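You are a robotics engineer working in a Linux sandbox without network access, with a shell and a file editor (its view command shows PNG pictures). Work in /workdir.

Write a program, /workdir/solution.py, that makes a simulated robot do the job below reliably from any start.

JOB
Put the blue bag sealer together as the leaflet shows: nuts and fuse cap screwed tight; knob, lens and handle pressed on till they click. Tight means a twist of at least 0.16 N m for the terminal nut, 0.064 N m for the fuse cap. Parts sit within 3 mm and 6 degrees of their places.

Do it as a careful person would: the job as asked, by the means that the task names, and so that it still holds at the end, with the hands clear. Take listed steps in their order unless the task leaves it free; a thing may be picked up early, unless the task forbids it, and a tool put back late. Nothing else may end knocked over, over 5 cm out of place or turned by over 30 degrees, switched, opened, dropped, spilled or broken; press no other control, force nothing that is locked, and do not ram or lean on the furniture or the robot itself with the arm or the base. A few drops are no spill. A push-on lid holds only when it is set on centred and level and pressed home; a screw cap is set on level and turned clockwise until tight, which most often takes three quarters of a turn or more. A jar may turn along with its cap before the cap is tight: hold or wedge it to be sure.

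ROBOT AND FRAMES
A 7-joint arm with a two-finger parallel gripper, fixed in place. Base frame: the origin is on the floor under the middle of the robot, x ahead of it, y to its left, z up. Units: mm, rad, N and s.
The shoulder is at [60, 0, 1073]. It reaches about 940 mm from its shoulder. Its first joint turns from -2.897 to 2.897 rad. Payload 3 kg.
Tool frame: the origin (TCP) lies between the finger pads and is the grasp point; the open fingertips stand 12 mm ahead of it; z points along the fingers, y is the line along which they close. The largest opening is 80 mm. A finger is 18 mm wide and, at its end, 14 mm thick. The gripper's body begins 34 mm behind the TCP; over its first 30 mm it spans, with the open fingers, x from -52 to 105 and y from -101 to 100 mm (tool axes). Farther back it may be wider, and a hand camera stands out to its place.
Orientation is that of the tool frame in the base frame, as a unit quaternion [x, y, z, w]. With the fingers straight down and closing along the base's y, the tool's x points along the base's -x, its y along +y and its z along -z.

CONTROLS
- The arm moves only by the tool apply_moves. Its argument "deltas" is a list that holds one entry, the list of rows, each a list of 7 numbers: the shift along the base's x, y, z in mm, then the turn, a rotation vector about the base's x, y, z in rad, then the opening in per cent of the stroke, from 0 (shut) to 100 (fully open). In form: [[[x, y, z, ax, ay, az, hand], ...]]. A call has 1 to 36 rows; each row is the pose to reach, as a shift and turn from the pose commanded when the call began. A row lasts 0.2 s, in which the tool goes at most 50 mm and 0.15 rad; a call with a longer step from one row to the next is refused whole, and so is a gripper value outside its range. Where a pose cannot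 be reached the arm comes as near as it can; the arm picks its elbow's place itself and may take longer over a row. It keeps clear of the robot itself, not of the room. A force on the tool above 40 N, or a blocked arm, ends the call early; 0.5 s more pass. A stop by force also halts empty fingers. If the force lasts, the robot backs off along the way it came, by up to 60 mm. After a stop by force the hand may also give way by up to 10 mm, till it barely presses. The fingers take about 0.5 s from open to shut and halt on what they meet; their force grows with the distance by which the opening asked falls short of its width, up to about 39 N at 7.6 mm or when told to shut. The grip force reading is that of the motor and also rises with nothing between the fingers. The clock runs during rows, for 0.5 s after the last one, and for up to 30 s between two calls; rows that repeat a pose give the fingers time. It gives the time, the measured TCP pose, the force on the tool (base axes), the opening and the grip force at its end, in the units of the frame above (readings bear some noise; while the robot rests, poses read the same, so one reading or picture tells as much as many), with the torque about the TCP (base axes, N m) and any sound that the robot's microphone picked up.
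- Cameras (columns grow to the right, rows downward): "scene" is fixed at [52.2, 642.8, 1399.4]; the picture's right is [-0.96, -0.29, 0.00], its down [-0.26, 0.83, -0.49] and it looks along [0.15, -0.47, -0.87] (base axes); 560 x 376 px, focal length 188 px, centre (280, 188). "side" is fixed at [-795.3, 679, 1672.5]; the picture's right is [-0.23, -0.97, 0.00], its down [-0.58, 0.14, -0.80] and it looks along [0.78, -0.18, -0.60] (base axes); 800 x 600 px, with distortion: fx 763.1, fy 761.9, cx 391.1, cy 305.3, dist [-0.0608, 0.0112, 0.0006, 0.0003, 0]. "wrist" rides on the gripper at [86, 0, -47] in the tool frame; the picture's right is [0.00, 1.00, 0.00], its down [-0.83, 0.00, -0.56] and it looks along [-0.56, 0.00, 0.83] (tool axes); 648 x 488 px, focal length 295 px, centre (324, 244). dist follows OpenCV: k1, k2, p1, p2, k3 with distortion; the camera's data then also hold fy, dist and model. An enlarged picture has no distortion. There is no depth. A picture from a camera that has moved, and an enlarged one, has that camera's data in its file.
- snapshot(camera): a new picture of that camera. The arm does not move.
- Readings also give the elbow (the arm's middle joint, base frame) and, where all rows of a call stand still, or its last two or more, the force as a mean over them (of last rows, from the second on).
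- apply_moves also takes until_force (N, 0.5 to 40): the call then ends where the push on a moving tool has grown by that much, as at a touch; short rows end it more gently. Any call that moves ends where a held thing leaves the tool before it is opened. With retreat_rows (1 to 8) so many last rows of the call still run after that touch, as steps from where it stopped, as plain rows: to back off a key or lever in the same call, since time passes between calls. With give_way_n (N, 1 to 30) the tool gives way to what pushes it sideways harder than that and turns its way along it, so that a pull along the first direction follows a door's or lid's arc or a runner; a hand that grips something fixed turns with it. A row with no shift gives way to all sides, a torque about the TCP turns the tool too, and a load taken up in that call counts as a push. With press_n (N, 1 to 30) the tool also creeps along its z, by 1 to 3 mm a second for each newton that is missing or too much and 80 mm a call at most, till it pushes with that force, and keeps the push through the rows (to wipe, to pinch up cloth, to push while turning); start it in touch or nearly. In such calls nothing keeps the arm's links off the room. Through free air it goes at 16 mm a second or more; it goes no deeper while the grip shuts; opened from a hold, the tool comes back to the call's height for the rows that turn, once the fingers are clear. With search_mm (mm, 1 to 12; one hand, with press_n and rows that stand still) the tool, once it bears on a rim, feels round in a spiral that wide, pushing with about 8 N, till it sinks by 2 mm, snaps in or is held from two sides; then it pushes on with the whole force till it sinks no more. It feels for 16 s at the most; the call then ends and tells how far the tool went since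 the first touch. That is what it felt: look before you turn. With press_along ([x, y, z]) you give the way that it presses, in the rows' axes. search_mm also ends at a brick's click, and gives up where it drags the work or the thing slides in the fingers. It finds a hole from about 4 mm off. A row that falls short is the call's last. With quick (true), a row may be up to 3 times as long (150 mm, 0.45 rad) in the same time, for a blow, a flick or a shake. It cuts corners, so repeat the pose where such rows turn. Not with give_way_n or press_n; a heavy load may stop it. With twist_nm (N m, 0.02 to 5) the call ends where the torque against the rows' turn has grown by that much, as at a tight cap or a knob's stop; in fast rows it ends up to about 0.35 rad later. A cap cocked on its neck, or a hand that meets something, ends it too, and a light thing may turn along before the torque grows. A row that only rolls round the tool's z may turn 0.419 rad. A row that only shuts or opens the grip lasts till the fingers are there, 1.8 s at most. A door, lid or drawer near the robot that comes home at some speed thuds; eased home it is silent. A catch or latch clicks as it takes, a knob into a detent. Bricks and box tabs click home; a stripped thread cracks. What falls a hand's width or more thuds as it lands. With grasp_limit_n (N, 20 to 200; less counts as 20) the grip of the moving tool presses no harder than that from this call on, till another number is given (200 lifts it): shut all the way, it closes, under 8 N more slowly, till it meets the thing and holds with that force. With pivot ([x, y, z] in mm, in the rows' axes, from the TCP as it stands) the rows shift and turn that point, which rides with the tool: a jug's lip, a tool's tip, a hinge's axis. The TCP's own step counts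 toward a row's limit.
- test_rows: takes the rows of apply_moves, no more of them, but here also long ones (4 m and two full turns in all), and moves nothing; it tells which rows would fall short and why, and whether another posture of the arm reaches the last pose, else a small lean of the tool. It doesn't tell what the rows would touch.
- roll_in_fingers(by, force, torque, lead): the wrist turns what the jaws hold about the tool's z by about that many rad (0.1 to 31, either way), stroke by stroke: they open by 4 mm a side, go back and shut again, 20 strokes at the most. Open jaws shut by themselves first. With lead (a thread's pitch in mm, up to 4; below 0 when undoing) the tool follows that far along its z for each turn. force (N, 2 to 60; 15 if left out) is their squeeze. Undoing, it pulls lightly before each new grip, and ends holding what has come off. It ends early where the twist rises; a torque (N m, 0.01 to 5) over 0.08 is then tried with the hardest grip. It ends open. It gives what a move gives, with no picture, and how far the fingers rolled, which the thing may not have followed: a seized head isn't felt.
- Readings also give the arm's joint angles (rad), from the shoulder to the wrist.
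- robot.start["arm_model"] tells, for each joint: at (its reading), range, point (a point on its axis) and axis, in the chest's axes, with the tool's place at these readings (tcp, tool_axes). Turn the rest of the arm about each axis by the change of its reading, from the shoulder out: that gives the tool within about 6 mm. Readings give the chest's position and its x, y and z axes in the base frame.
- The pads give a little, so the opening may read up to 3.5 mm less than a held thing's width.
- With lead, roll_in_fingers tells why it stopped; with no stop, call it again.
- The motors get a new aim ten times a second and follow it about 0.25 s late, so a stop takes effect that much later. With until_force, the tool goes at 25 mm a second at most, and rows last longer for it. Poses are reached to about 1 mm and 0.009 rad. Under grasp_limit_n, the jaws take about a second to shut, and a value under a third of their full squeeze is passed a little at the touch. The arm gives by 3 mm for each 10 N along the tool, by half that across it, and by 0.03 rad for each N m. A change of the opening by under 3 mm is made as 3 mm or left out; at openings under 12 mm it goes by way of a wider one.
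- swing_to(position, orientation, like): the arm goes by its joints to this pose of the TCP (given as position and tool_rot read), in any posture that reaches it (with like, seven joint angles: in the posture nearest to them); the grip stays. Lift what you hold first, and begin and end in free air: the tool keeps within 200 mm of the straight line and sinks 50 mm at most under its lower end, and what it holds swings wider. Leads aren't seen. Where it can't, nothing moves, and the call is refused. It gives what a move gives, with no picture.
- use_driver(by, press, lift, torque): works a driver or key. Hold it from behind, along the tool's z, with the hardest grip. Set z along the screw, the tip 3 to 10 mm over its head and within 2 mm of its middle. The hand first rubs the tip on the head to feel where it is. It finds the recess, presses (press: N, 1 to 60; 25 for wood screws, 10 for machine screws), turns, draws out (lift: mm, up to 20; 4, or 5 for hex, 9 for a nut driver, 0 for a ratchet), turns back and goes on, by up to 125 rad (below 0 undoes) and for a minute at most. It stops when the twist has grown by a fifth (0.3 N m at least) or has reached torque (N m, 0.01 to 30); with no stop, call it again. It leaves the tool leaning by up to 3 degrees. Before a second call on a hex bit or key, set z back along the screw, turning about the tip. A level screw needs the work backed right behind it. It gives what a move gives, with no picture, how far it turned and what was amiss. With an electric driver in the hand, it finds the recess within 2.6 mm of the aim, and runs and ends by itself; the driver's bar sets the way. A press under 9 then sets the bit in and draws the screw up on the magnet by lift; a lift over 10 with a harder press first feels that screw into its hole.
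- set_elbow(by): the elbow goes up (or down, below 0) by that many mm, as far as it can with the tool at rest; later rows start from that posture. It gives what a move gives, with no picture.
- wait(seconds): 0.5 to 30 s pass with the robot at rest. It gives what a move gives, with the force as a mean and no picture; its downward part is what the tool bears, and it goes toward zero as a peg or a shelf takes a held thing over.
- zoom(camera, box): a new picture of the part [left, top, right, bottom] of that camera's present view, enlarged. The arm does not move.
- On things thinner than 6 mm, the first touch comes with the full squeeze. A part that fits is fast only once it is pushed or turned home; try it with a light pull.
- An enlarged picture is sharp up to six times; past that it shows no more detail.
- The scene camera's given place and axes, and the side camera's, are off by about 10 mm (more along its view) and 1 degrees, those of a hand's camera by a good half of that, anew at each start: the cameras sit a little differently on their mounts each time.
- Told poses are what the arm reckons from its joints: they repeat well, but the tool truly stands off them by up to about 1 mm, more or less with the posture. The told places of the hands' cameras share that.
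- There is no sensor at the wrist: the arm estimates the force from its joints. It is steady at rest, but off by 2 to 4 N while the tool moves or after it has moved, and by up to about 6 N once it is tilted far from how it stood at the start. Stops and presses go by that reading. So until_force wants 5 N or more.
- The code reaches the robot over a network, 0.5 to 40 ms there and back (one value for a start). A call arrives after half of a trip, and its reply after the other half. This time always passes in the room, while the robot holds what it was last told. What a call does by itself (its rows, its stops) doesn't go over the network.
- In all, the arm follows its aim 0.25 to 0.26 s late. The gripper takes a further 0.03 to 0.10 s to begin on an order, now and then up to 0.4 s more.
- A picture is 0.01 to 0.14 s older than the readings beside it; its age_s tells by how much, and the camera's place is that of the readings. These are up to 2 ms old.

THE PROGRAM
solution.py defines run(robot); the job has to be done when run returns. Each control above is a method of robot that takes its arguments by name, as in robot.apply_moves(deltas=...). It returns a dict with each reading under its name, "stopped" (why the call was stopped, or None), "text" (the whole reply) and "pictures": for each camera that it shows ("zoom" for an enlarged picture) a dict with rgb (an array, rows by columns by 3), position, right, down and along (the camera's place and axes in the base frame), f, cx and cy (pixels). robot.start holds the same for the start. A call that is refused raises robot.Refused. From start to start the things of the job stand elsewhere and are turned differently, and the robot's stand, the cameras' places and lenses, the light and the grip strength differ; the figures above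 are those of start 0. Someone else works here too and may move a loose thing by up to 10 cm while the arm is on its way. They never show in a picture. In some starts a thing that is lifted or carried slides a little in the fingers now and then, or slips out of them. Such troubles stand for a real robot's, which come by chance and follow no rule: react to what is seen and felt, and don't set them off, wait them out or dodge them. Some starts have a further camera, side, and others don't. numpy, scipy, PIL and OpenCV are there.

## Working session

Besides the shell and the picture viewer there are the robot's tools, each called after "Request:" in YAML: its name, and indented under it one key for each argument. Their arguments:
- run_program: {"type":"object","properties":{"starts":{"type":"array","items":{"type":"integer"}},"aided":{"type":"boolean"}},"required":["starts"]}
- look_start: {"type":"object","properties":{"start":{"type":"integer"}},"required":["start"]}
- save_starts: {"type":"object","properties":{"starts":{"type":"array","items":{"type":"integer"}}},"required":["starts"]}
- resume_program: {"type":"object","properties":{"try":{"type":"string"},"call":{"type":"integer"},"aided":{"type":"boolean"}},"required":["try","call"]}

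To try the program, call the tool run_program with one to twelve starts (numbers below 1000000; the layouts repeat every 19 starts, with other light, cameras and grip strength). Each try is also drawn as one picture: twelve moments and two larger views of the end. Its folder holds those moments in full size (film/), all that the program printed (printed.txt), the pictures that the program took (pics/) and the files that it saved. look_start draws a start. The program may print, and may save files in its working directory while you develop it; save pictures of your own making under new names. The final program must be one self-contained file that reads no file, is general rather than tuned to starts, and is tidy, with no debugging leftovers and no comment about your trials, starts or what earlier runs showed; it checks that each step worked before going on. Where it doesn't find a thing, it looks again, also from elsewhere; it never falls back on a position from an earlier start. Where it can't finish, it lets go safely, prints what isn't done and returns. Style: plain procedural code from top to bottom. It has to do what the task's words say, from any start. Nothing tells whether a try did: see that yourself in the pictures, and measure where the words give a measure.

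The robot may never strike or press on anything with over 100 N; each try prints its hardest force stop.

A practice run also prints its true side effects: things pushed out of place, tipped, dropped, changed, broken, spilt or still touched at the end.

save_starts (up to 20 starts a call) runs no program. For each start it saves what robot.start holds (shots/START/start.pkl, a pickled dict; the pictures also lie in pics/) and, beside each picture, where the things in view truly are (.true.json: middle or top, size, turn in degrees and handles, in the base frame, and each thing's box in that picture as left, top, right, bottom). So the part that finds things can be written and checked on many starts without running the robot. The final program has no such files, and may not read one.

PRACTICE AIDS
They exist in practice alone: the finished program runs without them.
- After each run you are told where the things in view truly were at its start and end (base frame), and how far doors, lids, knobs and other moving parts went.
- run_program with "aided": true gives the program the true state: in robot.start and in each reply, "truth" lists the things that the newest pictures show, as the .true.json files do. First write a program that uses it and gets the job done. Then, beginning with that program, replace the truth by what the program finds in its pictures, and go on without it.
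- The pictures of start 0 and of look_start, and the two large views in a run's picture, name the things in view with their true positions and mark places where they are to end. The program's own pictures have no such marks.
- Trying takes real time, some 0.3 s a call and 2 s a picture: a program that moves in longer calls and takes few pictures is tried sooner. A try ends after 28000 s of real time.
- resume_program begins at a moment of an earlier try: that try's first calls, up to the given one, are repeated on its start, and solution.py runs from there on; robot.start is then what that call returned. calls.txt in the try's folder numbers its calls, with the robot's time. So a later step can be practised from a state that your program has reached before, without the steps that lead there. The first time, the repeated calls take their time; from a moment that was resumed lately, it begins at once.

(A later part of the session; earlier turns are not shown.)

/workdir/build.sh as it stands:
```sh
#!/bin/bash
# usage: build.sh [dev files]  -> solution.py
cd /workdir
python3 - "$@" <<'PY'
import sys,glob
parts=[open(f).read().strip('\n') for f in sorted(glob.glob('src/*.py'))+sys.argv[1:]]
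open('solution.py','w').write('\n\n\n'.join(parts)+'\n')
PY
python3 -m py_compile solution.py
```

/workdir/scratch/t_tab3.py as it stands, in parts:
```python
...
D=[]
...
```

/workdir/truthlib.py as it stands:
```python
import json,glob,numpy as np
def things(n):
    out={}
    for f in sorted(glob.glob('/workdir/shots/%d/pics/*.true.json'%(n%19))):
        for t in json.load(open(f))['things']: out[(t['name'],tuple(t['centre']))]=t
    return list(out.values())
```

Request:
run_program:
  starts: [145,146,147,148,149,150,151,152,153,154,155,156]

```text
start 145: the program ran to its end; ended at 1265 s after 525 calls; force stops 0; side effects: none; picture: runs/043_start145/film.png
truly, at the start (base frame, mm): blue sealer case middle [483.0, 497.0, 757.0], turned -48.0 degrees; insulating bar middle [131.0, 641.0, 718.0], turned -47.0 degrees; heating element middle [162.0, 669.0, 715.0], turned -47.0 degrees; clamp rail middle [226.0, 729.0, 718.0], turned -47.0 degrees; clamp rail middle [256.0, 757.0, 718.0], turned -47.0 degrees; strip cover middle [194.0, 699.0, 719.0], turned -47.0 degrees; ceramic fuse middle [654.0, 127.0, 722.0], turned -47.0 degrees; blue pressure arm middle [416.0, 407.0, 724.0], turned 137.0 degrees; hinge pin middle [746.0, 211.0, 720.0], turned -47.0 degrees; terminal nut middle [674.0, 214.0, 712.0], turned 4.0 degrees; terminal nut middle [593.0, 222.0, 712.0], turned -37.0 degrees; fuse cap middle [709.0, 137.0, 719.0], turned 141.0 degrees; timer knob middle [602.0, 281.0, 714.0], turned 78.0 degrees; lamp lens middle [674.0, 100.0, 713.0], turned 122.0 degrees; arm handle middle [682.0, 292.0, 716.0], turned -47.0 degrees; knob tray middle [665.0, 219.0, 712.0], turned -47.0 degrees
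truly, at the end (base frame, mm): blue sealer case middle [481.0, 496.0, 757.0], turned -47.0 degrees; insulating bar middle [513.0, 478.0, 766.0], turned -48.0 degrees; heating element middle [514.0, 478.0, 771.0], turned -47.0 degrees; clamp rail middle [497.0, 463.0, 766.0], turned -48.0 degrees; clamp rail middle [530.0, 493.0, 766.0], turned -47.0 degrees; strip cover middle [514.0, 477.0, 768.0], turned -48.0 degrees; ceramic fuse middle [414.0, 516.0, 778.0], turned -77.0 degrees; blue pressure arm middle [490.0, 504.0, 795.0], turned -47.0 degrees; hinge pin middle [395.0, 604.0, 797.0], turned -47.0 degrees; terminal nut middle [439.0, 559.0, 778.0], turned -58.0 degrees; terminal nut middle [588.0, 397.0, 778.0], turned -95.0 degrees; fuse cap middle [414.0, 516.0, 784.0], turned 51.0 degrees; timer knob middle [478.0, 446.0, 773.0], turned -11.0 degrees; lamp lens middle [532.0, 387.0, 771.0], turned 34.0 degrees; arm handle middle [565.0, 423.0, 817.0], turned -48.0 degrees; bag sealer leaflet middle [770.0, 460.0, 841.0], turned -45.0 degrees
The sealer is put together.

start 146: the program ran to its end; ended at 1250 s after 525 calls; force stops 0; side effects: none; picture: runs/043_start146/film.png
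truly, at the start (base frame, mm): blue sealer case middle [417.0, 418.0, 757.0], turned -43.0 degrees; insulating bar middle [70.0, 543.0, 718.0], turned -48.0 degrees; heating element middle [102.0, 571.0, 715.0], turned -48.0 degrees; clamp rail middle [167.0, 630.0, 718.0], turned -48.0 degrees; clamp rail middle [197.0, 656.0, 718.0], turned -48.0 degrees; strip cover middle [135.0, 600.0, 719.0], turned -48.0 degrees; ceramic fuse middle [579.0, 50.0, 722.0], turned -50.0 degrees; blue pressure arm middle [347.0, 319.0, 724.0], turned 126.0 degrees; hinge pin middle [674.0, 130.0, 720.0], turned -50.0 degrees; terminal nut middle [494.0, 142.0, 712.0], turned -50.0 degrees; terminal nut middle [513.0, 104.0, 712.0], turned 91.0 degrees; fuse cap middle [562.0, 166.0, 719.0], turned -20.0 degrees; timer knob middle [605.0, 129.0, 714.0], turned -74.0 degrees; lamp lens middle [627.0, 68.0, 713.0], turned -135.0 degrees; arm handle middle [614.0, 213.0, 716.0], turned -50.0 degrees; broken biscuit middle [471.0, 673.0, 944.0], turned -45.0 degrees
truly, at the end (base frame, mm): blue sealer case middle [418.0, 416.0, 757.0], turned -43.0 degrees; insulating bar middle [452.0, 402.0, 766.0], turned -43.0 degrees; heating element middle [451.0, 401.0, 771.0], turned -43.0 degrees; clamp rail middle [466.0, 417.0, 766.0], turned -42.0 degrees; clamp rail middle [437.0, 385.0, 766.0], turned -43.0 degrees; strip cover middle [451.0, 402.0, 768.0], turned -43.0 degrees; blue pressure arm middle [426.0, 426.0, 795.0], turned -43.0 degrees; hinge pin middle [323.0, 517.0, 797.0], turned -42.0 degrees; terminal nut middle [371.0, 476.0, 778.0], turned -105.0 degrees; terminal nut middle [533.0, 327.0, 778.0], turned 50.0 degrees; fuse cap middle [349.0, 430.0, 784.0],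 turned -50.0 degrees; timer knob middle [419.0, 366.0, 773.0], turned -72.0 degrees; lamp lens middle [478.0, 312.0, 771.0], turned 165.0 degrees; arm handle middle [507.0, 351.0, 817.0], turned -43.0 degrees; bag sealer leaflet middle [711.0, 394.0, 841.0], turned -43.0 degrees; knob tray middle [594.0, 141.0, 712.0], turned -50.0 degrees
The sealer is put together.

start 147: the program ran to its end; ended at 1299 s after 551 calls; force stops 0; side effects: none; picture: runs/043_start147/film.png
truly, at the start (base frame, mm): blue sealer case middle [499.0, 491.0, 757.0], turned -46.0 degrees; insulating bar middle [142.0, 664.0, 718.0], turned -45.0 degrees; heating element middle [172.0, 694.0, 715.0], turned -45.0 degrees; clamp rail middle [234.0, 756.0, 718.0], turned -45.0 degrees; clamp rail middle [263.0, 784.0, 718.0], turned -45.0 degrees; strip cover middle [203.0, 725.0, 719.0], turned -45.0 degrees; ceramic fuse middle [705.0, 162.0, 722.0], turned -42.0 degrees; blue pressure arm middle [398.0, 423.0, 724.0], turned -39.0 degrees; hinge pin middle [788.0, 255.0, 720.0], turned -42.0 degrees; terminal nut middle [588.0, 233.0, 712.0], turned 63.0 degrees; terminal nut middle [711.0, 252.0, 712.0], turned -96.0 degrees; fuse cap middle [620.0, 263.0, 719.0], turned 22.0 degrees; timer knob middle [659.0, 300.0, 714.0], turned -27.0 degrees; lamp lens middle [658.0, 160.0, 713.0], turned 11.0 degrees; arm handle middle [717.0, 328.0, 716.0], turned -42.0 degrees; knob tray middle [707.0, 254.0, 712.0], turned -42.0 degrees
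truly, at the end (base frame, mm): blue sealer case middle [499.0, 490.0, 757.0], turned -46.0 degrees; insulating bar middle [532.0, 472.0, 766.0], turned -46.0 degrees; heating element middle [532.0, 472.0, 771.0], turned -46.0 degrees; clamp rail middle [516.0, 457.0, 766.0], turned -46.0 degrees; clamp rail middle [547.0, 488.0, 766.0], turned -46.0 degrees; strip cover middle [533.0, 473.0, 768.0], turned -46.0 degrees; blue pressure arm middle [508.0, 498.0, 795.0], turned -46.0 degrees; hinge pin middle [410.0, 596.0, 797.0], turned -46.0 degrees; terminal nut middle [608.0, 393.0, 778.0], turned 14.0 degrees; terminal nut middle [456.0, 552.0, 778.0], turned -158.0 degrees; fuse cap middle [431.0, 508.0, 784.0], turned -36.0 degrees; timer knob middle [497.0, 439.0, 773.0], turned -87.0 degrees; lamp lens middle [552.0, 382.0, 771.0], turned 10.0 degrees; arm handle middle [584.0, 419.0, 817.0], turned -46.0 degrees; bag sealer leaflet middle [826.0, 504.0, 841.0], turned -46.0 degrees; knob tray middle [707.0, 254.0, 712.0], turned -42.0 degrees
The sealer is put together.

start 148: the program ran to its end; ended at 1230 s after 502 calls; force stops 0; side effects: none; picture: runs/043_start148/film.png
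truly, at the start (base frame, mm): blue sealer case middle [393.0, 467.0, 757.0], turned -51.0 degrees; insulating bar middle [61.0, 637.0, 718.0], turned -48.0 degrees; heating element middle [93.0, 665.0, 715.0], turned -48.0 degrees; clamp rail middle [158.0, 723.0, 718.0], turned -48.0 degrees; clamp rail middle [188.0, 750.0, 718.0], turned -48.0 degrees; strip cover middle [126.0, 694.0, 719.0], turned -48.0 degrees; ceramic fuse middle [610.0, 112.0, 722.0], turned -37.0 degrees; blue pressure arm middle [278.0, 401.0, 724.0], turned -41.0 degrees; hinge pin middle [686.0, 211.0, 720.0], turned -37.0 degrees; terminal nut middle [529.0, 245.0, 712.0], turned 105.0 degrees; terminal nut middle [649.0, 161.0, 712.0], turned 136.0 degrees; fuse cap middle [600.0, 334.0, 719.0], turned 48.0 degrees; timer knob middle [570.0, 191.0, 714.0], turned 141.0 degrees; lamp lens middle [601.0, 143.0, 713.0], turned 61.0 degrees; arm handle middle [638.0, 253.0, 716.0], turned -41.0 degrees; knob tray middle [605.0, 204.0, 712.0], turned -37.0 degrees
truly, at the end (base frame, mm): blue sealer case middle [390.0, 466.0, 757.0], turned -51.0 degrees; insulating bar middle [421.0, 446.0, 766.0], turned -51.0 degrees; heating element middle [422.0, 446.0, 771.0], turned -52.0 degrees; clamp rail middle [405.0, 432.0, 766.0], turned -51.0 degrees; clamp rail middle [439.0, 459.0, 766.0], turned -51.0 degrees; strip cover middle [422.0, 446.0, 768.0], turned -52.0 degrees; ceramic fuse middle [325.0, 491.0, 778.0], turned -66.0 degrees; blue pressure arm middle [400.0, 473.0, 795.0], turned -51.0 degrees; hinge pin middle [312.0, 579.0, 797.0], turned -51.0 degrees; terminal nut middle [353.0, 532.0, 778.0], turned -27.0 degrees; terminal nut middle [491.0, 360.0, 778.0], turned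 77.0 degrees; fuse cap middle [325.0, 490.0, 784.0], turned 47.0 degrees; timer knob middle [384.0, 416.0, 773.0], turned 111.0 degrees; lamp lens middle [434.0, 354.0, 771.0], turned 31.0 degrees; arm handle middle [469.0, 387.0, 817.0], turned -51.0 degrees; bag sealer leaflet middle [712.0, 469.0, 841.0], turned -46.0 degrees
The sealer is put together.

start 149: the program ran to its end; ended at 1347 s after 582 calls; force stops 0; side effects: none; picture: runs/043_start149/film.png
truly, at the start (base frame, mm): blue sealer case middle [736.0, 37.0, 757.0], turned -91.0 degrees; insulating bar middle [589.0, 419.0, 718.0], turned -97.0 degrees; heating element middle [630.0, 413.0, 715.0], turned -97.0 degrees; clamp rail middle [718.0, 403.0, 718.0], turned -97.0 degrees; clamp rail middle [757.0, 398.0, 718.0], turned -97.0 degrees; strip cover middle [674.0, 408.0, 719.0], turned -97.0 degrees; ceramic fuse middle [608.0, -339.0, 722.0], turned -87.0 degrees; blue pressure arm middle [589.0, 73.0, 724.0], turned -92.0 degrees; hinge pin middle [733.0, -333.0, 720.0], turned -87.0 degrees; terminal nut middle [649.0, -291.0, 712.0], turned 20.0 degrees; terminal nut middle [623.0, -159.0, 708.0], turned -157.0 degrees; fuse cap middle [673.0, -230.0, 719.0], turned 6.0 degrees; timer knob middle [745.0, -290.0, 714.0], turned -177.0 degrees; lamp lens middle [579.0, -299.0, 713.0], turned 123.0 degrees; arm handle middle [735.0, -230.0, 716.0], turned -87.0 degrees
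truly, at the end (base frame, mm): blue sealer case middle [735.0, 36.0, 757.0], turned -91.0 degrees; insulating bar middle [747.0, 1.0, 766.0], turned -91.0 degrees; heating element middle [746.0, 1.0, 771.0], turned -91.0 degrees; clamp rail middle [725.0, 1.0, 766.0], turned -92.0 degrees; clamp rail middle [767.0, 0.0, 766.0], turned -91.0 degrees; strip cover middle [746.0, 1.0, 768.0], turned -92.0 degrees; ceramic fuse middle [700.0, 97.0, 778.0], turned -106.0 degrees; blue pressure arm middle [748.0, 36.0, 795.0], turned -91.0 degrees; hinge pin middle [748.0, 174.0, 797.0], turned -91.0 degrees; terminal nut middle [749.0, 111.0, 778.0], turned -38.0 degrees; terminal nut middle [743.0, -109.0, 778.0], turned 78.0 degrees; fuse cap middle [700.0, 97.0, 784.0], turned -23.0 degrees; timer knob middle [698.0, 2.0, 773.0], turned 107.0 degrees; lamp lens middle [696.0, -78.0, 771.0], turned 123.0 degrees; arm handle middle [745.0, -74.0, 817.0], turned -92.0 degrees; bag sealer leaflet middle [937.0, -179.0, 841.0], turned -91.0 degrees
The sealer is put together.

start 150: the program ran to its end; ended at 1249 s after 508 calls; force stops 0; side effects: none; picture: runs/043_start150/film.png
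truly, at the start (base frame, mm): blue sealer case middle [529.0, 317.0, 757.0], turned -46.0 degrees; insulating bar middle [141.0, 471.0, 718.0], turned -50.0 degrees; heating element middle [174.0, 498.0, 715.0], turned -50.0 degrees; clamp rail middle [241.0, 555.0, 718.0], turned -50.0 degrees; clamp rail middle [272.0, 580.0, 718.0], turned -50.0 degrees; strip cover middle [207.0, 526.0, 719.0], turned -50.0 degrees; ceramic fuse middle [682.0, -39.0, 722.0], turned -45.0 degrees; blue pressure arm middle [405.0, 238.0, 724.0], turned -37.0 degrees; hinge pin middle [771.0, 49.0, 720.0], turned -45.0 degrees; terminal nut middle [590.0, 46.0, 712.0], turned -45.0 degrees; terminal nut middle [657.0, -57.0, 712.0], turned -68.0 degrees; fuse cap middle [608.0, 99.0, 719.0], turned 63.0 degrees; timer knob middle [677.0, 48.0, 714.0], turned -45.0 degrees; lamp lens middle [839.0, 42.0, 709.0], turned 127.0 degrees; arm handle middle [718.0, 107.0, 716.0], turned -94.0 degrees; icing crumb middle [556.0, 570.0, 943.0], turned -45.0 degrees
truly, at the end (base frame, mm): blue sealer case middle [526.0, 316.0, 757.0], turned -45.0 degrees; insulating bar middle [559.0, 300.0, 766.0], turned -45.0 degrees; heating element middle [559.0, 300.0, 771.0], turned -45.0 degrees; clamp rail middle [544.0, 284.0, 766.0], turned -46.0 degrees; clamp rail middle [575.0, 314.0, 766.0], turned -45.0 degrees; strip cover middle [559.0, 299.0, 768.0], turned -46.0 degrees; blue pressure arm middle [534.0, 324.0, 795.0], turned -45.0 degrees; hinge pin middle [436.0, 420.0, 797.0], turned -46.0 degrees; terminal nut middle [637.0, 221.0, 778.0], turned -102.0 degrees; terminal nut middle [482.0, 378.0, 778.0], turned -95.0 degrees; fuse cap middle [458.0, 333.0, 784.0], turned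 -27.0 degrees; timer knob middle [525.0, 266.0, 773.0], turned -75.0 degrees; lamp lens middle [581.0, 209.0, 771.0], turned 38.0 degrees; arm handle middle [612.0, 246.0, 817.0], turned -46.0 degrees; bag sealer leaflet middle [806.0, 283.0, 841.0], turned -45.0 degrees; knob tray middle [690.0, 53.0, 712.0], turned -45.0 degrees
The sealer is put together.

start 151: the program ran to its end; ended at 1260 s after 553 calls; force stops 0; side effects: none; picture: runs/043_start151/film.png
truly, at the start (base frame, mm): blue sealer case middle [528.0, -160.0, 757.0], turned -89.0 degrees; insulating bar middle [383.0, 239.0, 718.0], turned -95.0 degrees; heating element middle [425.0, 235.0, 715.0], turned -95.0 degrees; clamp rail middle [512.0, 228.0, 718.0], turned -95.0 degrees; clamp rail middle [552.0, 225.0, 718.0], turned -95.0 degrees; strip cover middle [469.0, 232.0, 719.0], turned -95.0 degrees; blue pressure arm middle [416.0, -112.0, 724.0], turned -96.0 degrees; hinge pin middle [517.0, -553.0, 720.0], turned -87.0 degrees; terminal nut middle [370.0, -488.0, 712.0], turned 54.0 degrees; terminal nut middle [450.0, -559.0, 712.0], turned 28.0 degrees; fuse cap middle [371.0, -427.0, 719.0], turned 164.0 degrees; timer knob middle [455.0, -501.0, 714.0], turned 130.0 degrees; lamp lens middle [360.0, -565.0, 713.0], turned -148.0 degrees; arm handle middle [520.0, -450.0, 716.0], turned -87.0 degrees; serving spoon middle [786.0, -48.0, 982.0], turned 41.0 degrees; large serving basin middle [812.0, -38.0, 978.0], turned -88.0 degrees
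truly, at the end (base frame, mm): blue sealer case middle [526.0, -160.0, 757.0], turned -90.0 degrees; insulating bar middle [538.0, -196.0, 766.0], turned -90.0 degrees; heating element middle [538.0, -195.0, 771.0], turned -90.0 degrees; clamp rail middle [560.0, -196.0, 766.0], turned -90.0 degrees; clamp rail middle [516.0, -195.0, 766.0], turned -90.0 degrees; strip cover middle [538.0, -197.0, 768.0], turned -90.0 degrees; blue pressure arm middle [538.0, -160.0, 795.0], turned -90.0 degrees; hinge pin middle [534.0, -22.0, 797.0], turned -90.0 degrees; terminal nut middle [538.0, -305.0, 778.0], turned 10.0 degrees; terminal nut middle [538.0, -85.0, 778.0], turned -30.0 degrees; fuse cap middle [490.0, -100.0, 784.0], turned 134.0 degrees; timer knob middle [490.0, -195.0, 773.0], turned 101.0 degrees; lamp lens middle [490.0, -275.0, 771.0], turned 171.0 degrees; arm handle middle [538.0, -270.0, 817.0], turned -90.0 degrees; bag sealer leaflet middle [720.0, -370.0, 841.0], turned -90.0 degrees; knob tray middle [460.0, -495.0, 712.0], turned -87.0 degrees
The sealer is put together.

start 152: the program ran to its end; ended at 2360 s after 598 calls; force stops 0; side effects: none; picture: runs/043_start152/film.png
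truly, at the start (base frame, mm): blue sealer case middle [415.0, 491.0, 757.0], turned -47.0 degrees; insulating bar middle [45.0, 660.0, 718.0], turned -46.0 degrees; heating element middle [75.0, 689.0, 715.0], turned -46.0 degrees; clamp rail middle [139.0, 750.0, 718.0], turned -46.0 degrees; clamp rail middle [168.0, 778.0, 718.0], turned -46.0 degrees; strip cover middle [107.0, 720.0, 719.0], turned -46.0 degrees; ceramic fuse middle [584.0, 143.0, 722.0], turned -45.0 degrees; blue pressure arm middle [281.0, 419.0, 724.0], turned -58.0 degrees; hinge pin middle [672.0, 231.0, 720.0], turned -45.0 degrees; terminal nut middle [575.0, 211.0, 712.0], turned 85.0 degrees; terminal nut middle [544.0, 160.0, 712.0], turned -108.0 degrees; fuse cap middle [672.0, 279.0, 719.0], turned -53.0 degrees; timer knob middle [489.0, 176.0, 715.0], turned -154.0 degrees; lamp lens middle [502.0, 239.0, 713.0], turned 150.0 degrees; arm handle middle [605.0, 308.0, 716.0], turned -45.0 degrees; knob tray middle [591.0, 235.0, 712.0], turned -45.0 degrees
truly, at the end (base frame, mm): blue sealer case middle [414.0, 489.0, 757.0], turned -47.0 degrees; insulating bar middle [447.0, 472.0, 766.0], turned -47.0 degrees; heating element middle [447.0, 471.0, 771.0], turned -47.0 degrees; clamp rail middle [463.0, 486.0, 766.0], turned -47.0 degrees; clamp rail middle [431.0, 457.0, 766.0], turned -47.0 degrees; strip cover middle [447.0, 470.0, 768.0], turned -48.0 degrees; blue pressure arm middle [423.0, 497.0, 795.0], turned -47.0 degrees; hinge pin middle [327.0, 597.0, 797.0], turned -47.0 degrees; terminal nut middle [521.0, 391.0, 778.0], turned 25.0 degrees; terminal nut middle [372.0, 553.0, 778.0], turned -173.0 degrees; fuse cap middle [347.0, 509.0, 784.0], turned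 -99.0 degrees; timer knob middle [411.0, 439.0, 773.0], turned 124.0 degrees; lamp lens middle [466.0, 380.0, 771.0], turned 116.0 degrees; arm handle middle [498.0, 416.0, 817.0], turned -48.0 degrees; bag sealer leaflet middle [718.0, 465.0, 841.0], turned -41.0 degrees; knob tray middle [594.0, 229.0, 712.0], turned -48.0 degrees
The sealer is put together.

start 153: the program ran to its end; ended at 1276 s after 538 calls; force stops 0; side effects: none; picture: runs/043_start153/film.png
truly, at the start (base frame, mm): blue sealer case middle [518.0, 445.0, 757.0], turned -45.0 degrees; insulating bar middle [171.0, 577.0, 718.0], turned -49.0 degrees; heating element middle [202.0, 604.0, 715.0], turned -49.0 degrees; clamp rail middle [269.0, 662.0, 718.0], turned -49.0 degrees; clamp rail middle [299.0, 688.0, 718.0], turned -49.0 degrees; strip cover middle [236.0, 633.0, 719.0], turned -49.0 degrees; ceramic fuse middle [681.0, 91.0, 722.0], turned -42.0 degrees; blue pressure arm middle [429.0, 342.0, 724.0], turned -48.0 degrees; hinge pin middle [764.0, 184.0, 720.0], turned -42.0 degrees; terminal nut middle [712.0, 104.0, 712.0], turned 72.0 degrees; terminal nut middle [652.0, 108.0, 712.0], turned 161.0 degrees; fuse cap middle [633.0, 231.0, 719.0], turned 14.0 degrees; timer knob middle [671.0, 178.0, 714.0], turned -42.0 degrees; lamp lens middle [820.0, 164.0, 709.0], turned 154.0 degrees; arm handle middle [693.0, 258.0, 716.0], turned -42.0 degrees; serving spoon middle [625.0, 699.0, 982.0], turned 86.0 degrees
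truly, at the end (base frame, mm): blue sealer case middle [514.0, 443.0, 757.0], turned -46.0 degrees; insulating bar middle [547.0, 425.0, 766.0], turned -46.0 degrees; heating element middle [547.0, 426.0, 771.0], turned -46.0 degrees; clamp rail middle [532.0, 411.0, 766.0], turned -46.0 degrees; clamp rail middle [563.0, 441.0, 766.0], turned -46.0 degrees; strip cover middle [548.0, 426.0, 768.0], turned -46.0 degrees; ceramic fuse middle [446.0, 461.0, 778.0], turned -60.0 degrees; blue pressure arm middle [522.0, 451.0, 795.0], turned -46.0 degrees; hinge pin middle [425.0, 548.0, 797.0], turned -45.0 degrees; terminal nut middle [624.0, 347.0, 778.0], turned 97.0 degrees; terminal nut middle [471.0, 505.0, 778.0], turned 173.0 degrees; fuse cap middle [447.0, 461.0, 784.0], turned -32.0 degrees; timer knob middle [513.0, 393.0, 773.0], turned -59.0 degrees; lamp lens middle [568.0, 335.0, 771.0], turned 63.0 degrees; arm handle middle [643.0, 183.0, 716.0], turned -162.0 degrees; knob tray middle [683.0, 184.0, 712.0], turned -42.0 degrees
Stopped: the sealer's case is not in sight.
Not fitted: handle.

start 154: the program ran to its end; ended at 1212 s after 509 calls; force stops 0; side effects: none; picture: runs/043_start154/film.png
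truly, at the start (base frame, mm): blue sealer case middle [486.0, 357.0, 757.0], turned -44.0 degrees; insulating bar middle [127.0, 502.0, 718.0], turned -48.0 degrees; heating element middle [158.0, 530.0, 715.0], turned -48.0 degrees; clamp rail middle [224.0, 588.0, 718.0], turned -48.0 degrees; clamp rail middle [254.0, 614.0, 718.0], turned -48.0 degrees; strip cover middle [191.0, 559.0, 719.0], turned -48.0 degrees; ceramic fuse middle [665.0, -17.0, 722.0], turned -45.0 degrees; blue pressure arm middle [407.0, 261.0, 724.0], turned -54.0 degrees; hinge pin middle [753.0, 71.0, 720.0], turned -45.0 degrees; terminal nut middle [714.0, 105.0, 712.0], turned 157.0 degrees; terminal nut middle [639.0, 11.0, 712.0], turned -9.0 degrees; fuse cap middle [686.0, -39.0, 719.0], turned 148.0 degrees; timer knob middle [676.0, 62.0, 714.0], turned 13.0 degrees; lamp lens middle [628.0, 91.0, 713.0], turned 53.0 degrees; arm handle middle [673.0, 176.0, 716.0], turned -132.0 degrees; strip tray middle [190.0, 557.0, 708.0], turned -48.0 degrees
truly, at the end (base frame, mm): blue sealer case middle [482.0, 356.0, 757.0], turned -45.0 degrees; insulating bar middle [516.0, 340.0, 766.0], turned -44.0 degrees; heating element middle [516.0, 340.0, 771.0], turned -45.0 degrees; clamp rail middle [531.0, 356.0, 766.0], turned -44.0 degrees; clamp rail middle [500.0, 324.0, 766.0], turned -45.0 degrees; strip cover middle [515.0, 340.0, 768.0], turned -45.0 degrees; blue pressure arm middle [491.0, 365.0, 795.0], turned -45.0 degrees; hinge pin middle [391.0, 460.0, 797.0], turned -45.0 degrees; terminal nut middle [437.0, 417.0, 778.0], turned 99.0 degrees; terminal nut middle [594.0, 263.0, 778.0], turned -84.0 degrees; fuse cap middle [414.0, 373.0, 784.0], turned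 86.0 degrees; timer knob middle [482.0, 306.0, 773.0], turned -17.0 degrees; lamp lens middle [539.0, 250.0, 771.0], turned 22.0 degrees; arm handle middle [569.0, 288.0, 817.0], turned -45.0 degrees; bag sealer leaflet middle [779.0, 324.0, 841.0], turned -43.0 degrees; broken biscuit middle [542.0, 602.0, 944.0], turned -45.0 degrees
The sealer is put together.

start 155: the program ran to its end; ended at 1238 s after 514 calls; force stops 0; side effects: none; picture: runs/043_start155/film.png
truly, at the start (base frame, mm): blue sealer case middle [489.0, 492.0, 757.0], turned -46.0 degrees; insulating bar middle [129.0, 640.0, 718.0], turned -44.0 degrees; heating element middle [158.0, 670.0, 715.0], turned -44.0 degrees; clamp rail middle [220.0, 733.0, 718.0], turned -44.0 degrees; clamp rail middle [247.0, 762.0, 718.0], turned -44.0 degrees; strip cover middle [189.0, 701.0, 719.0], turned -44.0 degrees; ceramic fuse middle [650.0, 142.0, 722.0], turned -46.0 degrees; blue pressure arm middle [360.0, 430.0, 724.0], turned -52.0 degrees; hinge pin middle [741.0, 228.0, 720.0], turned -46.0 degrees; terminal nut middle [560.0, 229.0, 712.0], turned -46.0 degrees; terminal nut middle [690.0, 183.0, 712.0], turned -23.0 degrees; fuse cap middle [602.0, 299.0, 719.0], turned 146.0 degrees; timer knob middle [641.0, 212.0, 714.0], turned 114.0 degrees; lamp lens middle [503.0, 242.0, 709.0], turned -147.0 degrees; arm handle middle [675.0, 307.0, 716.0], turned -46.0 degrees; knob tray middle [659.0, 234.0, 712.0], turned -46.0 degrees
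truly, at the end (base frame, mm): blue sealer case middle [487.0, 491.0, 757.0], turned -46.0 degrees; insulating bar middle [520.0, 473.0, 766.0], turned -47.0 degrees; heating element middle [520.0, 473.0, 771.0], turned -47.0 degrees; clamp rail middle [505.0, 458.0, 766.0], turned -47.0 degrees; clamp rail middle [536.0, 489.0, 766.0], turned -46.0 degrees; strip cover middle [521.0, 474.0, 768.0], turned -47.0 degrees; ceramic fuse middle [420.0, 509.0, 778.0], turned -76.0 degrees; blue pressure arm middle [496.0, 499.0, 795.0], turned -47.0 degrees; hinge pin middle [399.0, 597.0, 797.0], turned -46.0 degrees; terminal nut middle [596.0, 394.0, 778.0], turned -110.0 degrees; terminal nut middle [444.0, 554.0, 778.0], turned -104.0 degrees; fuse cap middle [420.0, 510.0, 784.0], turned 56.0 degrees; timer knob middle [485.0, 441.0, 773.0], turned 82.0 degrees; lamp lens middle [541.0, 383.0, 771.0], turned 122.0 degrees; arm handle middle [571.0, 419.0, 817.0], turned -47.0 degrees; bag sealer leaflet middle [777.0, 456.0, 841.0], turned -46.0 degrees
The sealer is put together.

start 156: the program ran to its end; ended at 1302 s after 546 calls; force stops 0; side effects: none; picture: runs/043_start156/film.png
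truly, at the start (base frame, mm): blue sealer case middle [511.0, 451.0, 757.0], turned -39.0 degrees; insulating bar middle [169.0, 574.0, 718.0], turned -44.0 degrees; heating element middle [198.0, 604.0, 715.0], turned -44.0 degrees; clamp rail middle [259.0, 667.0, 718.0], turned -44.0 degrees; clamp rail middle [287.0, 696.0, 718.0], turned -44.0 degrees; strip cover middle [228.0, 636.0, 719.0], turned -44.0 degrees; ceramic fuse middle [683.0, 102.0, 722.0], turned -41.0 degrees; blue pressure arm middle [429.0, 349.0, 724.0], turned -45.0 degrees; hinge pin middle [764.0, 196.0, 720.0], turned -41.0 degrees; terminal nut middle [585.0, 180.0, 712.0], turned -41.0 degrees; terminal nut middle [630.0, 141.0, 712.0], turned -41.0 degrees; fuse cap middle [626.0, 228.0, 719.0], turned -41.0 degrees; timer knob middle [665.0, 175.0, 714.0], turned -68.0 degrees; lamp lens middle [728.0, 114.0, 713.0], turned -26.0 degrees; arm handle middle [692.0, 269.0, 716.0], turned -41.0 degrees; broken biscuit middle [577.0, 708.0, 944.0], turned -45.0 degrees
truly, at the end (base frame, mm): blue sealer case middle [507.0, 450.0, 757.0], turned -39.0 degrees; insulating bar middle [542.0, 437.0, 766.0], turned -39.0 degrees; heating element middle [542.0, 437.0, 771.0], turned 141.0 degrees; clamp rail middle [528.0, 420.0, 766.0], turned -39.0 degrees; clamp rail middle [556.0, 454.0, 766.0], turned -39.0 degrees; strip cover middle [543.0, 436.0, 768.0], turned -40.0 degrees; blue pressure arm middle [515.0, 459.0, 795.0], turned -39.0 degrees; hinge pin middle [407.0, 545.0, 797.0], turned -39.0 degrees; terminal nut middle [627.0, 368.0, 778.0], turned -103.0 degrees; terminal nut middle [457.0, 507.0, 778.0], turned -102.0 degrees; fuse cap middle [438.0, 460.0, 784.0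], turned -71.0 degrees; timer knob middle [512.0, 400.0, 773.0], turned -97.0 degrees; lamp lens middle [574.0, 349.0, 771.0], turned -116.0 degrees; arm handle middle [601.0, 390.0, 817.0], turned -39.0 degrees; bag sealer leaflet middle [821.0, 427.0, 841.0], turned -46.0 degrees; knob tray middle [683.0, 194.0, 712.0], turned -41.0 degrees
The sealer is put together.
```

```bash
cd /workdir; ls runs/043_start153/ ; ls runs/043_start153/pics | grep png | tail -25; tail -60 runs/043_start153/calls.txt | cut -c1-100 | paste - - - ; cat mont.py
```

```text
calls.txt
film
film.png
pics
printed.txt
solution.py
495_wrist.png
500_wrist.png
503_wrist.png
505_wrist.png
507_wrist.png
509_wrist.png
511_wrist.png
514_wrist.png
519_wrist.png
521_wrist.png
524_wrist.png
529_wrist.png
536_wrist.png
538_wrist.png
540_wrist.png
543_wrist.png
548_wrist.png
550_wrist.png
552_wrist.png
557_wrist.png
561_wrist.png
564_wrist.png
566_wrist.png
568_wrist.png
570_wrist.png
479 1164.3 s snapshot	480 1169.7 s apply_moves	481 1169.7 s snapshot
482 1171.3 s apply_moves	483 1171.3 s snapshot	484 1173.1 s apply_moves
485 1175.0 s apply_moves	486 1176.2 s apply_moves	487 1177.5 s apply_moves
488 1177.6 s snapshot	489 1180.8 s apply_moves	490 1183.3 s apply_moves
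491 1185.8 s apply_moves	492 1188.4 s apply_moves	493 1190.9 s apply_moves
494 1192.9 s apply_moves	495 1192.9 s snapshot	496 1195.7 s apply_moves
497 1195.7 s snapshot	498 1197.3 s apply_moves	499 1197.3 s snapshot
500 1199.4 s apply_moves	501 1204.8 s apply_moves	502 1204.8 s snapshot
503 1206.1 s apply_moves	504 1208.2 s apply_moves	505 1209.4 s apply_moves
506 1210.3 s apply_moves	507 1210.4 s snapshot	508 1215.4 s apply_moves
509 1215.5 s snapshot	510 1217.2 s apply_moves	511 1217.2 s snapshot
512 1219.1 s apply_moves	513 1221.0 s apply_moves	514 1222.2 s apply_moves
515 1223.9 s apply_moves	516 1224.0 s snapshot	517 1227.0 s apply_moves
518 1229.5 s apply_moves	519 1231.4 s apply_moves	520 1231.5 s snapshot
521 1237.2 s apply_moves	522 1237.2 s snapshot	523 1239.6 s apply_moves
524 1239.6 s snapshot	525 1246.8 s apply_moves	526 1246.9 s snapshot
527 1249.2 s apply_moves	528 1249.3 s snapshot	529 1258.7 s apply_moves
530 1261.2 s apply_moves	531 1263.8 s apply_moves	532 1266.3 s apply_moves
533 1267.2 s apply_moves	534 1269.8 s apply_moves	535 1271.4 s apply_moves
536 1273.5 s apply_moves	537 1274.7 s apply_moves	538 1276.2 s apply_moves
import sys
from PIL import Image, ImageDraw
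def mont(files,out='/tmp/m.png',cols=2,w=None):
    ims=[Image.open(f).convert('RGB') if isinstance(f,str) else Image.fromarray(f) for f in files]
    if w: ims=[m.resize((w,int(m.height*w/m.width)),Image.LANCZOS) for m in ims]
    W=max(m.width for m in ims);H=max(m.height for m in ims)
    M=Image.new('RGB',(W*cols,H*((len(ims)+cols-1)//cols)))
    for i,m in enumerate(ims):
        if isinstance(files[i],str): ImageDraw.Draw(m).text((3,3),files[i].split('/')[-1],fill=(255,255,0))
        M.paste(m,((i%cols)*W,(i//cols)*H))
    M.save(out)
if __name__=='__main__':
    mont(sys.argv[3:],cols=int(sys.argv[1]),w=int(sys.argv[2]) or None)
```

View /workdir/runs/043_start153/film.png

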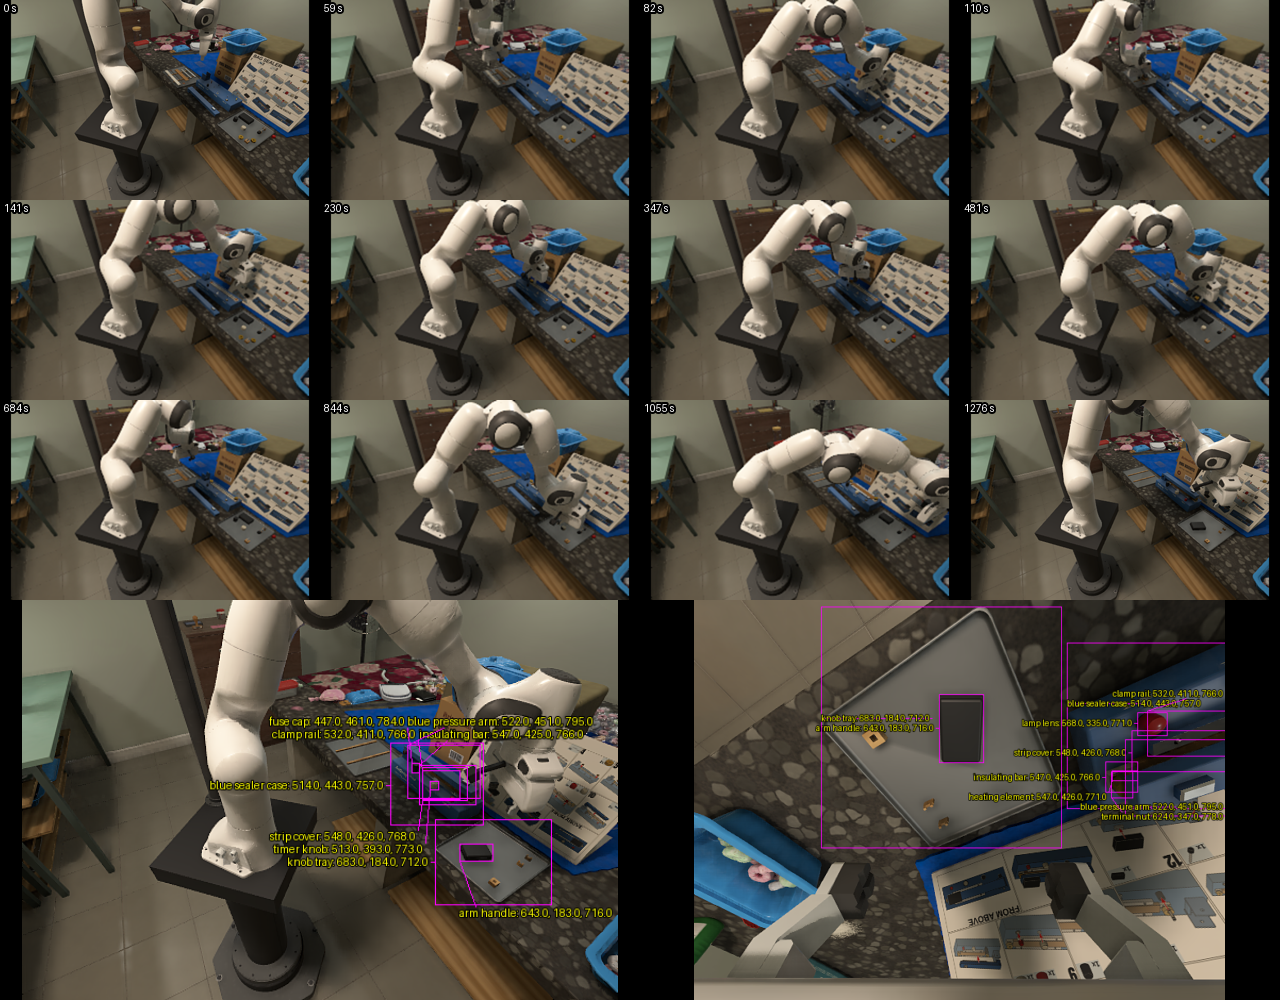

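```bash
cd /workdir && P=runs/043_start153/pics; ./py mont.py 3 520 $P/552_wrist.png $P/557_wrist.png $P/561_wrist.png $P/564_wrist.png $P/566_wrist.png $P/568_wrist.png $P/570_wrist.png $P/548_wrist.png $P/540_wrist.png; ls $P | head -8; cat $P/561_wrist.json
```

```text
000_scene.json
000_scene.png
000_side.json
000_side.png
000_wrist.json
000_wrist.png
002_wrist.json
002_wrist.png
{"position": [658.3, 310.2, 896.9], "right": [-0.7221, -0.6918, -0.0056], "down": [-0.5789, 0.5998, 0.5524], "along": [-0.3787, 0.4021, -0.8336], "f": 294.6, "cx": 324.0, "cy": 244.0, "age_s": 0.039}
```

View /tmp/m.png

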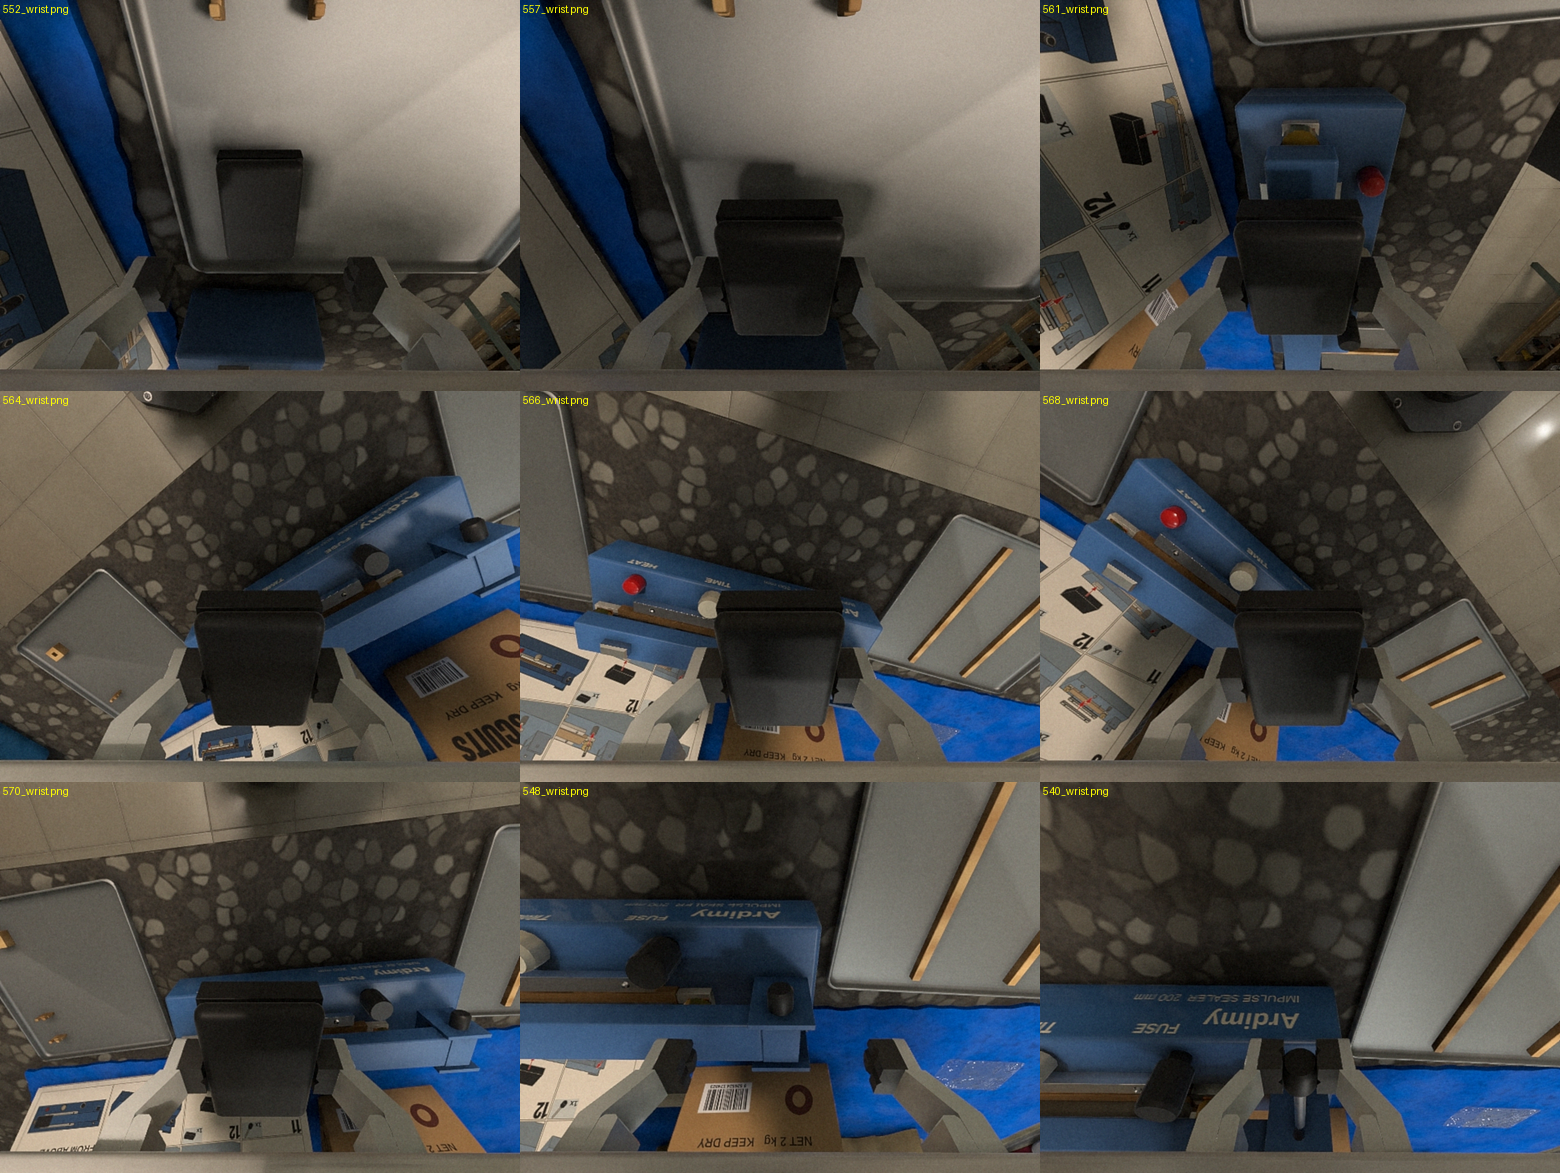

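```bash
cd /workdir && cat > /tmp/st.py <<'EOF'
import glob,re,collections,numpy as np
S=collections.defaultdict(list); H=collections.defaultdict(list); Z=collections.defaultdict(list); L=collections.defaultdict(list)
for f in glob.glob('runs/04[12]_start*/dev.txt')+glob.glob('runs/029_start*/dev.txt'):
    part=None
    for l in open(f):
        if l.startswith('## '): part=l[3:].strip()
        m=re.match(r'\s+case#\d+ (\w+) ([\d. ]+) \[',l)
        if m: S[part].append(max(map(float,m[2].split())))
        m=re.match(r'\s+held#\d+ (\w+) ([\d. ]+) \[',l)
        if m: H[part].append(max(map(float,m[2].split())))
        m=re.match(r'\s+seat#\d+ (\S+) ([\d. ]+) \[',l)
        if m: Z[part].append(max(map(float,m[2].split()[2:4] or [0])))
        m=re.match(r'\s+look#\d+ True ([\d. ]+) \[',l)
        if m: v=list(map(float,m[1].split())); L[part].append(min(max(v[:-1]),v[-1]))
for p in S:
    print('%-30s'%p,*['%s %s'%(n,np.percentile(D[p],[0,5,50]).round(2) if D[p] else '') for n,D in(('case',S),('held',H),('seat',Z),('look',L))])
EOF
./py /tmp/st.py; cat prep.py | head -40; cat devfit.py | head -40
```

```text
insulating bar                 case [0.65 0.67 0.72] held [0.82 0.88 0.94] seat [0.73 0.89 0.96] look [0.73 0.85 0.98]
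heating element                case [0.11 0.71 0.76] held [0.23 0.74 0.88] seat [0.69 0.72 0.8 ] look [0.66 0.72 0.8 ]
terminal nut by the hinge      case [0.52 0.54 0.64] held [0.66 0.77 0.86] seat [0.71 0.78 0.86] look [0.68 0.76 0.87]
terminal nut at the free end   case [0.6  0.64 0.75] held [0.56 0.78 0.89] seat [0.73 0.78 0.87] look [0.67 0.77 0.86]
strip cover                    case [0.66 0.7  0.76] held [0.54 0.65 0.73] seat [0.74 0.81 0.85] look [0.74 0.8  0.89]
back clamp rail                case [0.64 0.69 0.77] held [0.66 0.75 0.92] seat [0.95 0.95 0.97] look [0.59 0.74 0.84]
front clamp rail               case [0.66 0.7  0.77] held [0.63 0.73 0.9 ] seat [0.83 0.85 0.94] look [0.74 0.76 0.83]
fuse                           case [0.57 0.6  0.66] held [0.45 0.5  0.71] seat [0.69 0.7  0.74] look [0.42 0.5  0.6 ]
fuse cap                       case [0.56 0.6  0.68] held [0.4  0.44 0.52] seat [0.46 0.53 0.63] look [0.48 0.56 0.78]
timer knob                     case [0.67 0.7  0.77] held [0.47 0.54 0.66] seat  look [0.39 0.61 0.74]
lamp lens                      case [0.61 0.65 0.73] held [0.39 0.49 0.6 ] seat  look [0.52 0.6  0.74]
pressure arm                   case [0.53 0.62 0.7 ] held [0.33 0.53 0.71] seat [0.73 0.74 0.81] look [0.36 0.51 0.67]
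hinge pin                      case [0.6  0.63 0.71] held [0.25 0.29 0.6 ] seat [0.38 0.38 0.46] look [0.39 0.52 0.59]
handle                         case [0.53 0.56 0.66] held [0.29 0.39 0.58] seat  look [0.58 0.61 0.76]
# calibrates the survey logs with the present code and fits every part from the truth
from devfit import *
from truthlib import things
NAME={'blue sealer case':'case','insulating bar':'bar','heating element':'element','clamp rail':'rail','strip cover':'cover','ceramic fuse':'fuse','blue pressure arm':'arm','hinge pin':'pin','terminal nut':'nut','fuse cap':'cap','timer knob':'knob','lamp lens':'lens','arm handle':'handle'}
def calibrated(s):
    d='runs/005_start%d'%s;L=load(d);V={v['tag']:v for v in L['views'] if v['tag']!='f'}
    if os.path.exists(d+'/cal2.pkl'): m,h=pickle.load(open(d+'/cal2.pkl','rb'))
    else:
        m=mount_by_fingers([V['h0'],V['h1']],L['told_mount'])
        for v in V.values(): v['camera']=v['tool']@m
        h=counter_height(matched_points(V['h0'],V['h1']));print(s,'h',h)
        for tags in (('c0','k1','s1','c1'),('c0','c1','c2','c3','c4','k0','k1','k2','s0','s1')):
            vs=[V[k] for k in tags];fr=L['case'].copy();fr[2,3]=h
            M=counter_matches(vs,fr,np.array([-600,-240]),(560,80));m2,h=mount_by_counter(vs,M,m,h)
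            print('  ',len(M),turn_of(m2@inverse(m))*1000,h)
        m=m2;pickle.dump((m,h),open(d+'/cal2.pkl','wb'))
    for v in V.values(): v['camera']=v['tool']@m
    L['case'][2,3]=h
    return L,V,m,h
def true_pose(t,h):
    n=NAME[t['name']];T=level_pose((*t['centre'][:2],t['foot_top_z'][0]+h-702),np.radians(t['yaw']))
    if n=='pin': T=T@pose((0,-28,10))
    return n,T
if __name__=='__main__':
    for s in (20,22,29,34,35,37):
        L,V,m,h=calibrated(s)
        for t in things(s):
            if t['name'] not in NAME: continue
            n,T=true_pose(t,h);u=apply(inverse(L['case']),T[:3,3])[0]
            vs=[V[k] for k in (('c0','c1','c3') if abs(u)<150 else ('k0','k1','k2') if u>0 else ('s0','s1'))]
            F,q=fit(SHAPES[n],T,vs,(3,3,1,.002,.002,.03),reach=2.5)
            top={'case':60,'bar':8,'element':1,'rail':9,'cover':9.7,'fuse':12.5,'arm':35,'pin':8,'nut':13,'cap':27,'knob':17,'lens':13,'handle':19}[n]
            P={'case':[(0,0),(70,10),(-50,20)],'bar':[(0,0),(70,0),(-70,0)],'element':[(115.5,4),(-115.5,4),(104.5,-4)],'rail':[(0,0),(40,0),(-40,0)],'cover':[(0,0),(70,0),(-70,0)],'fuse':[(7,7),(-7,7),(7,-7),(-7,-7)],'arm':[(0,0),(70,0),(-70,0)],'pin':[(0,0)],'nut':[(7,0),(-7,0),(0,7)],'cap':[(0,0),(4,4)],'knob':[(0,0),(4,4)],'lens':[(3,0),(-3,0),(0,3)],'handle':[(0,0),(20,10)]}[n]
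            o=''
            for v in vs:
                c=np.median(sample(cv2.blur(v['rgb'],(3,3)),project(v,apply(F,[(*p,top) for p in P]))).reshape(-1,3),axis=0)+4.
                rgb,sh=plan_view(v,L['case'],(-600,-200),(560,60),4);w=np.median(rgb[sh],axis=0)+4.
                r=np.log(c/w);o+=' [%5.2f %5.2f %5.2f]'%(r[1],r[0]-r[1],r[2]-r[1])
            print(s,'%-8s'%n,(F[:3,3]-T[:3,3]).round(1),'%.2f'%q,o,w)
import numpy as np,cv2,glob,os
for f in sorted(glob.glob('/workdir/src/[1-3]*.py')): exec(compile(open(f).read(),f,'exec'))
from mont import mont
np.set_printoptions(suppress=True,linewidth=200,precision=2)
def overlay(view,shape,T,step=1.0,screens=(),img=None,up=1,col=(255,0,255)):
    im=img if img is not None else cv2.resize((255*(view['rgb']/255)**.7).astype('u1'),None,fx=up,fy=up,interpolation=cv2.INTER_CUBIC)
    e=seen_edges(view,shape,T,step,screens)
    for p in e['pixels']:
        q=((p+.5)*up-.5)*16; cv2.circle(im,(int(q[0]),int(q[1])),8,col,-1,cv2.LINE_AA,4)
    return im
def fitdims(fn,dims,T,views,fixed=(),freedom=(1,1,1,0,0,1),widths=(1.5,1,.6,.4,.3,.25,.25),step=1.0):
    dims=dict(dims); keys=[k for k in dims if k not in fixed]
    for width in widths:
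        shape=fn(**dims); rows=[]
        for v in views:
            e=seen_edges(v,shape,T,step)
            if not len(e['points']): continue
            sp=np.maximum(width*e['scale'],1); off,st=edge_candidates(e,int(1.5*np.median(sp))+2)
            J=[edge_motion(e,T)]
            eye=apply(inverse(T),v['camera'][:3,3]); P0,_,_=outline(shape,eye,step)
            from scipy.spatial import cKDTree
            idx=cKDTree(P0).query(e['points'])[1]
            for k in keys:
                for h in(1e-4,-1e-4):
                    P1,_,_=outline(fn(**{**dims,k:dims[k]+h}),eye,step)
                    if len(P1)==len(P0): break
                if len(P1)!=len(P0): P1=P0
                J.append((((project(v,apply(T,P1[idx]))-e['pixels'])*e['normals']).sum(1)/h)[:,None])
            rows.append((off,st,np.hstack(J),sp,np.hypot(.6,.15*e['scale'])))
        off,st,J,sp,no=(np.concatenate(p) for p in zip(*rows)); ch=np.zeros(J.shape[1])
        K=np.r_[[1e-3 if f else 1e12 for f in freedom],np.full(len(keys),.3)]
        for _ in range(8):
            gap=off-(J@ch)[:,None]; w=st*np.exp(-(gap/sp[:,None])**2); w/=(w.sum(1,keepdims=True)+.2)*no[:,None]**2
            H=J.T@(J*w.sum(1)[:,None])+np.diag(K); ch=np.linalg.solve(H,J.T@(w*off).sum(1))
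        T=T@pose(ch[:3],ch[3:6])
        for k,c in zip(keys,ch[6:]): dims[k]+=c
    print({k:round(float(v),2) for k,v in dims.items()},T[:3,3],np.degrees(turn_of(T)),'share %.2f'%np.mean((st*(abs(gap)<1.5*no[:,None])).max(1)))
    return dims,T
def mkviews(L):
    out=[]
```

```bash
cd /workdir && ./build.sh dev/common.py
```

```text
(no output)
```

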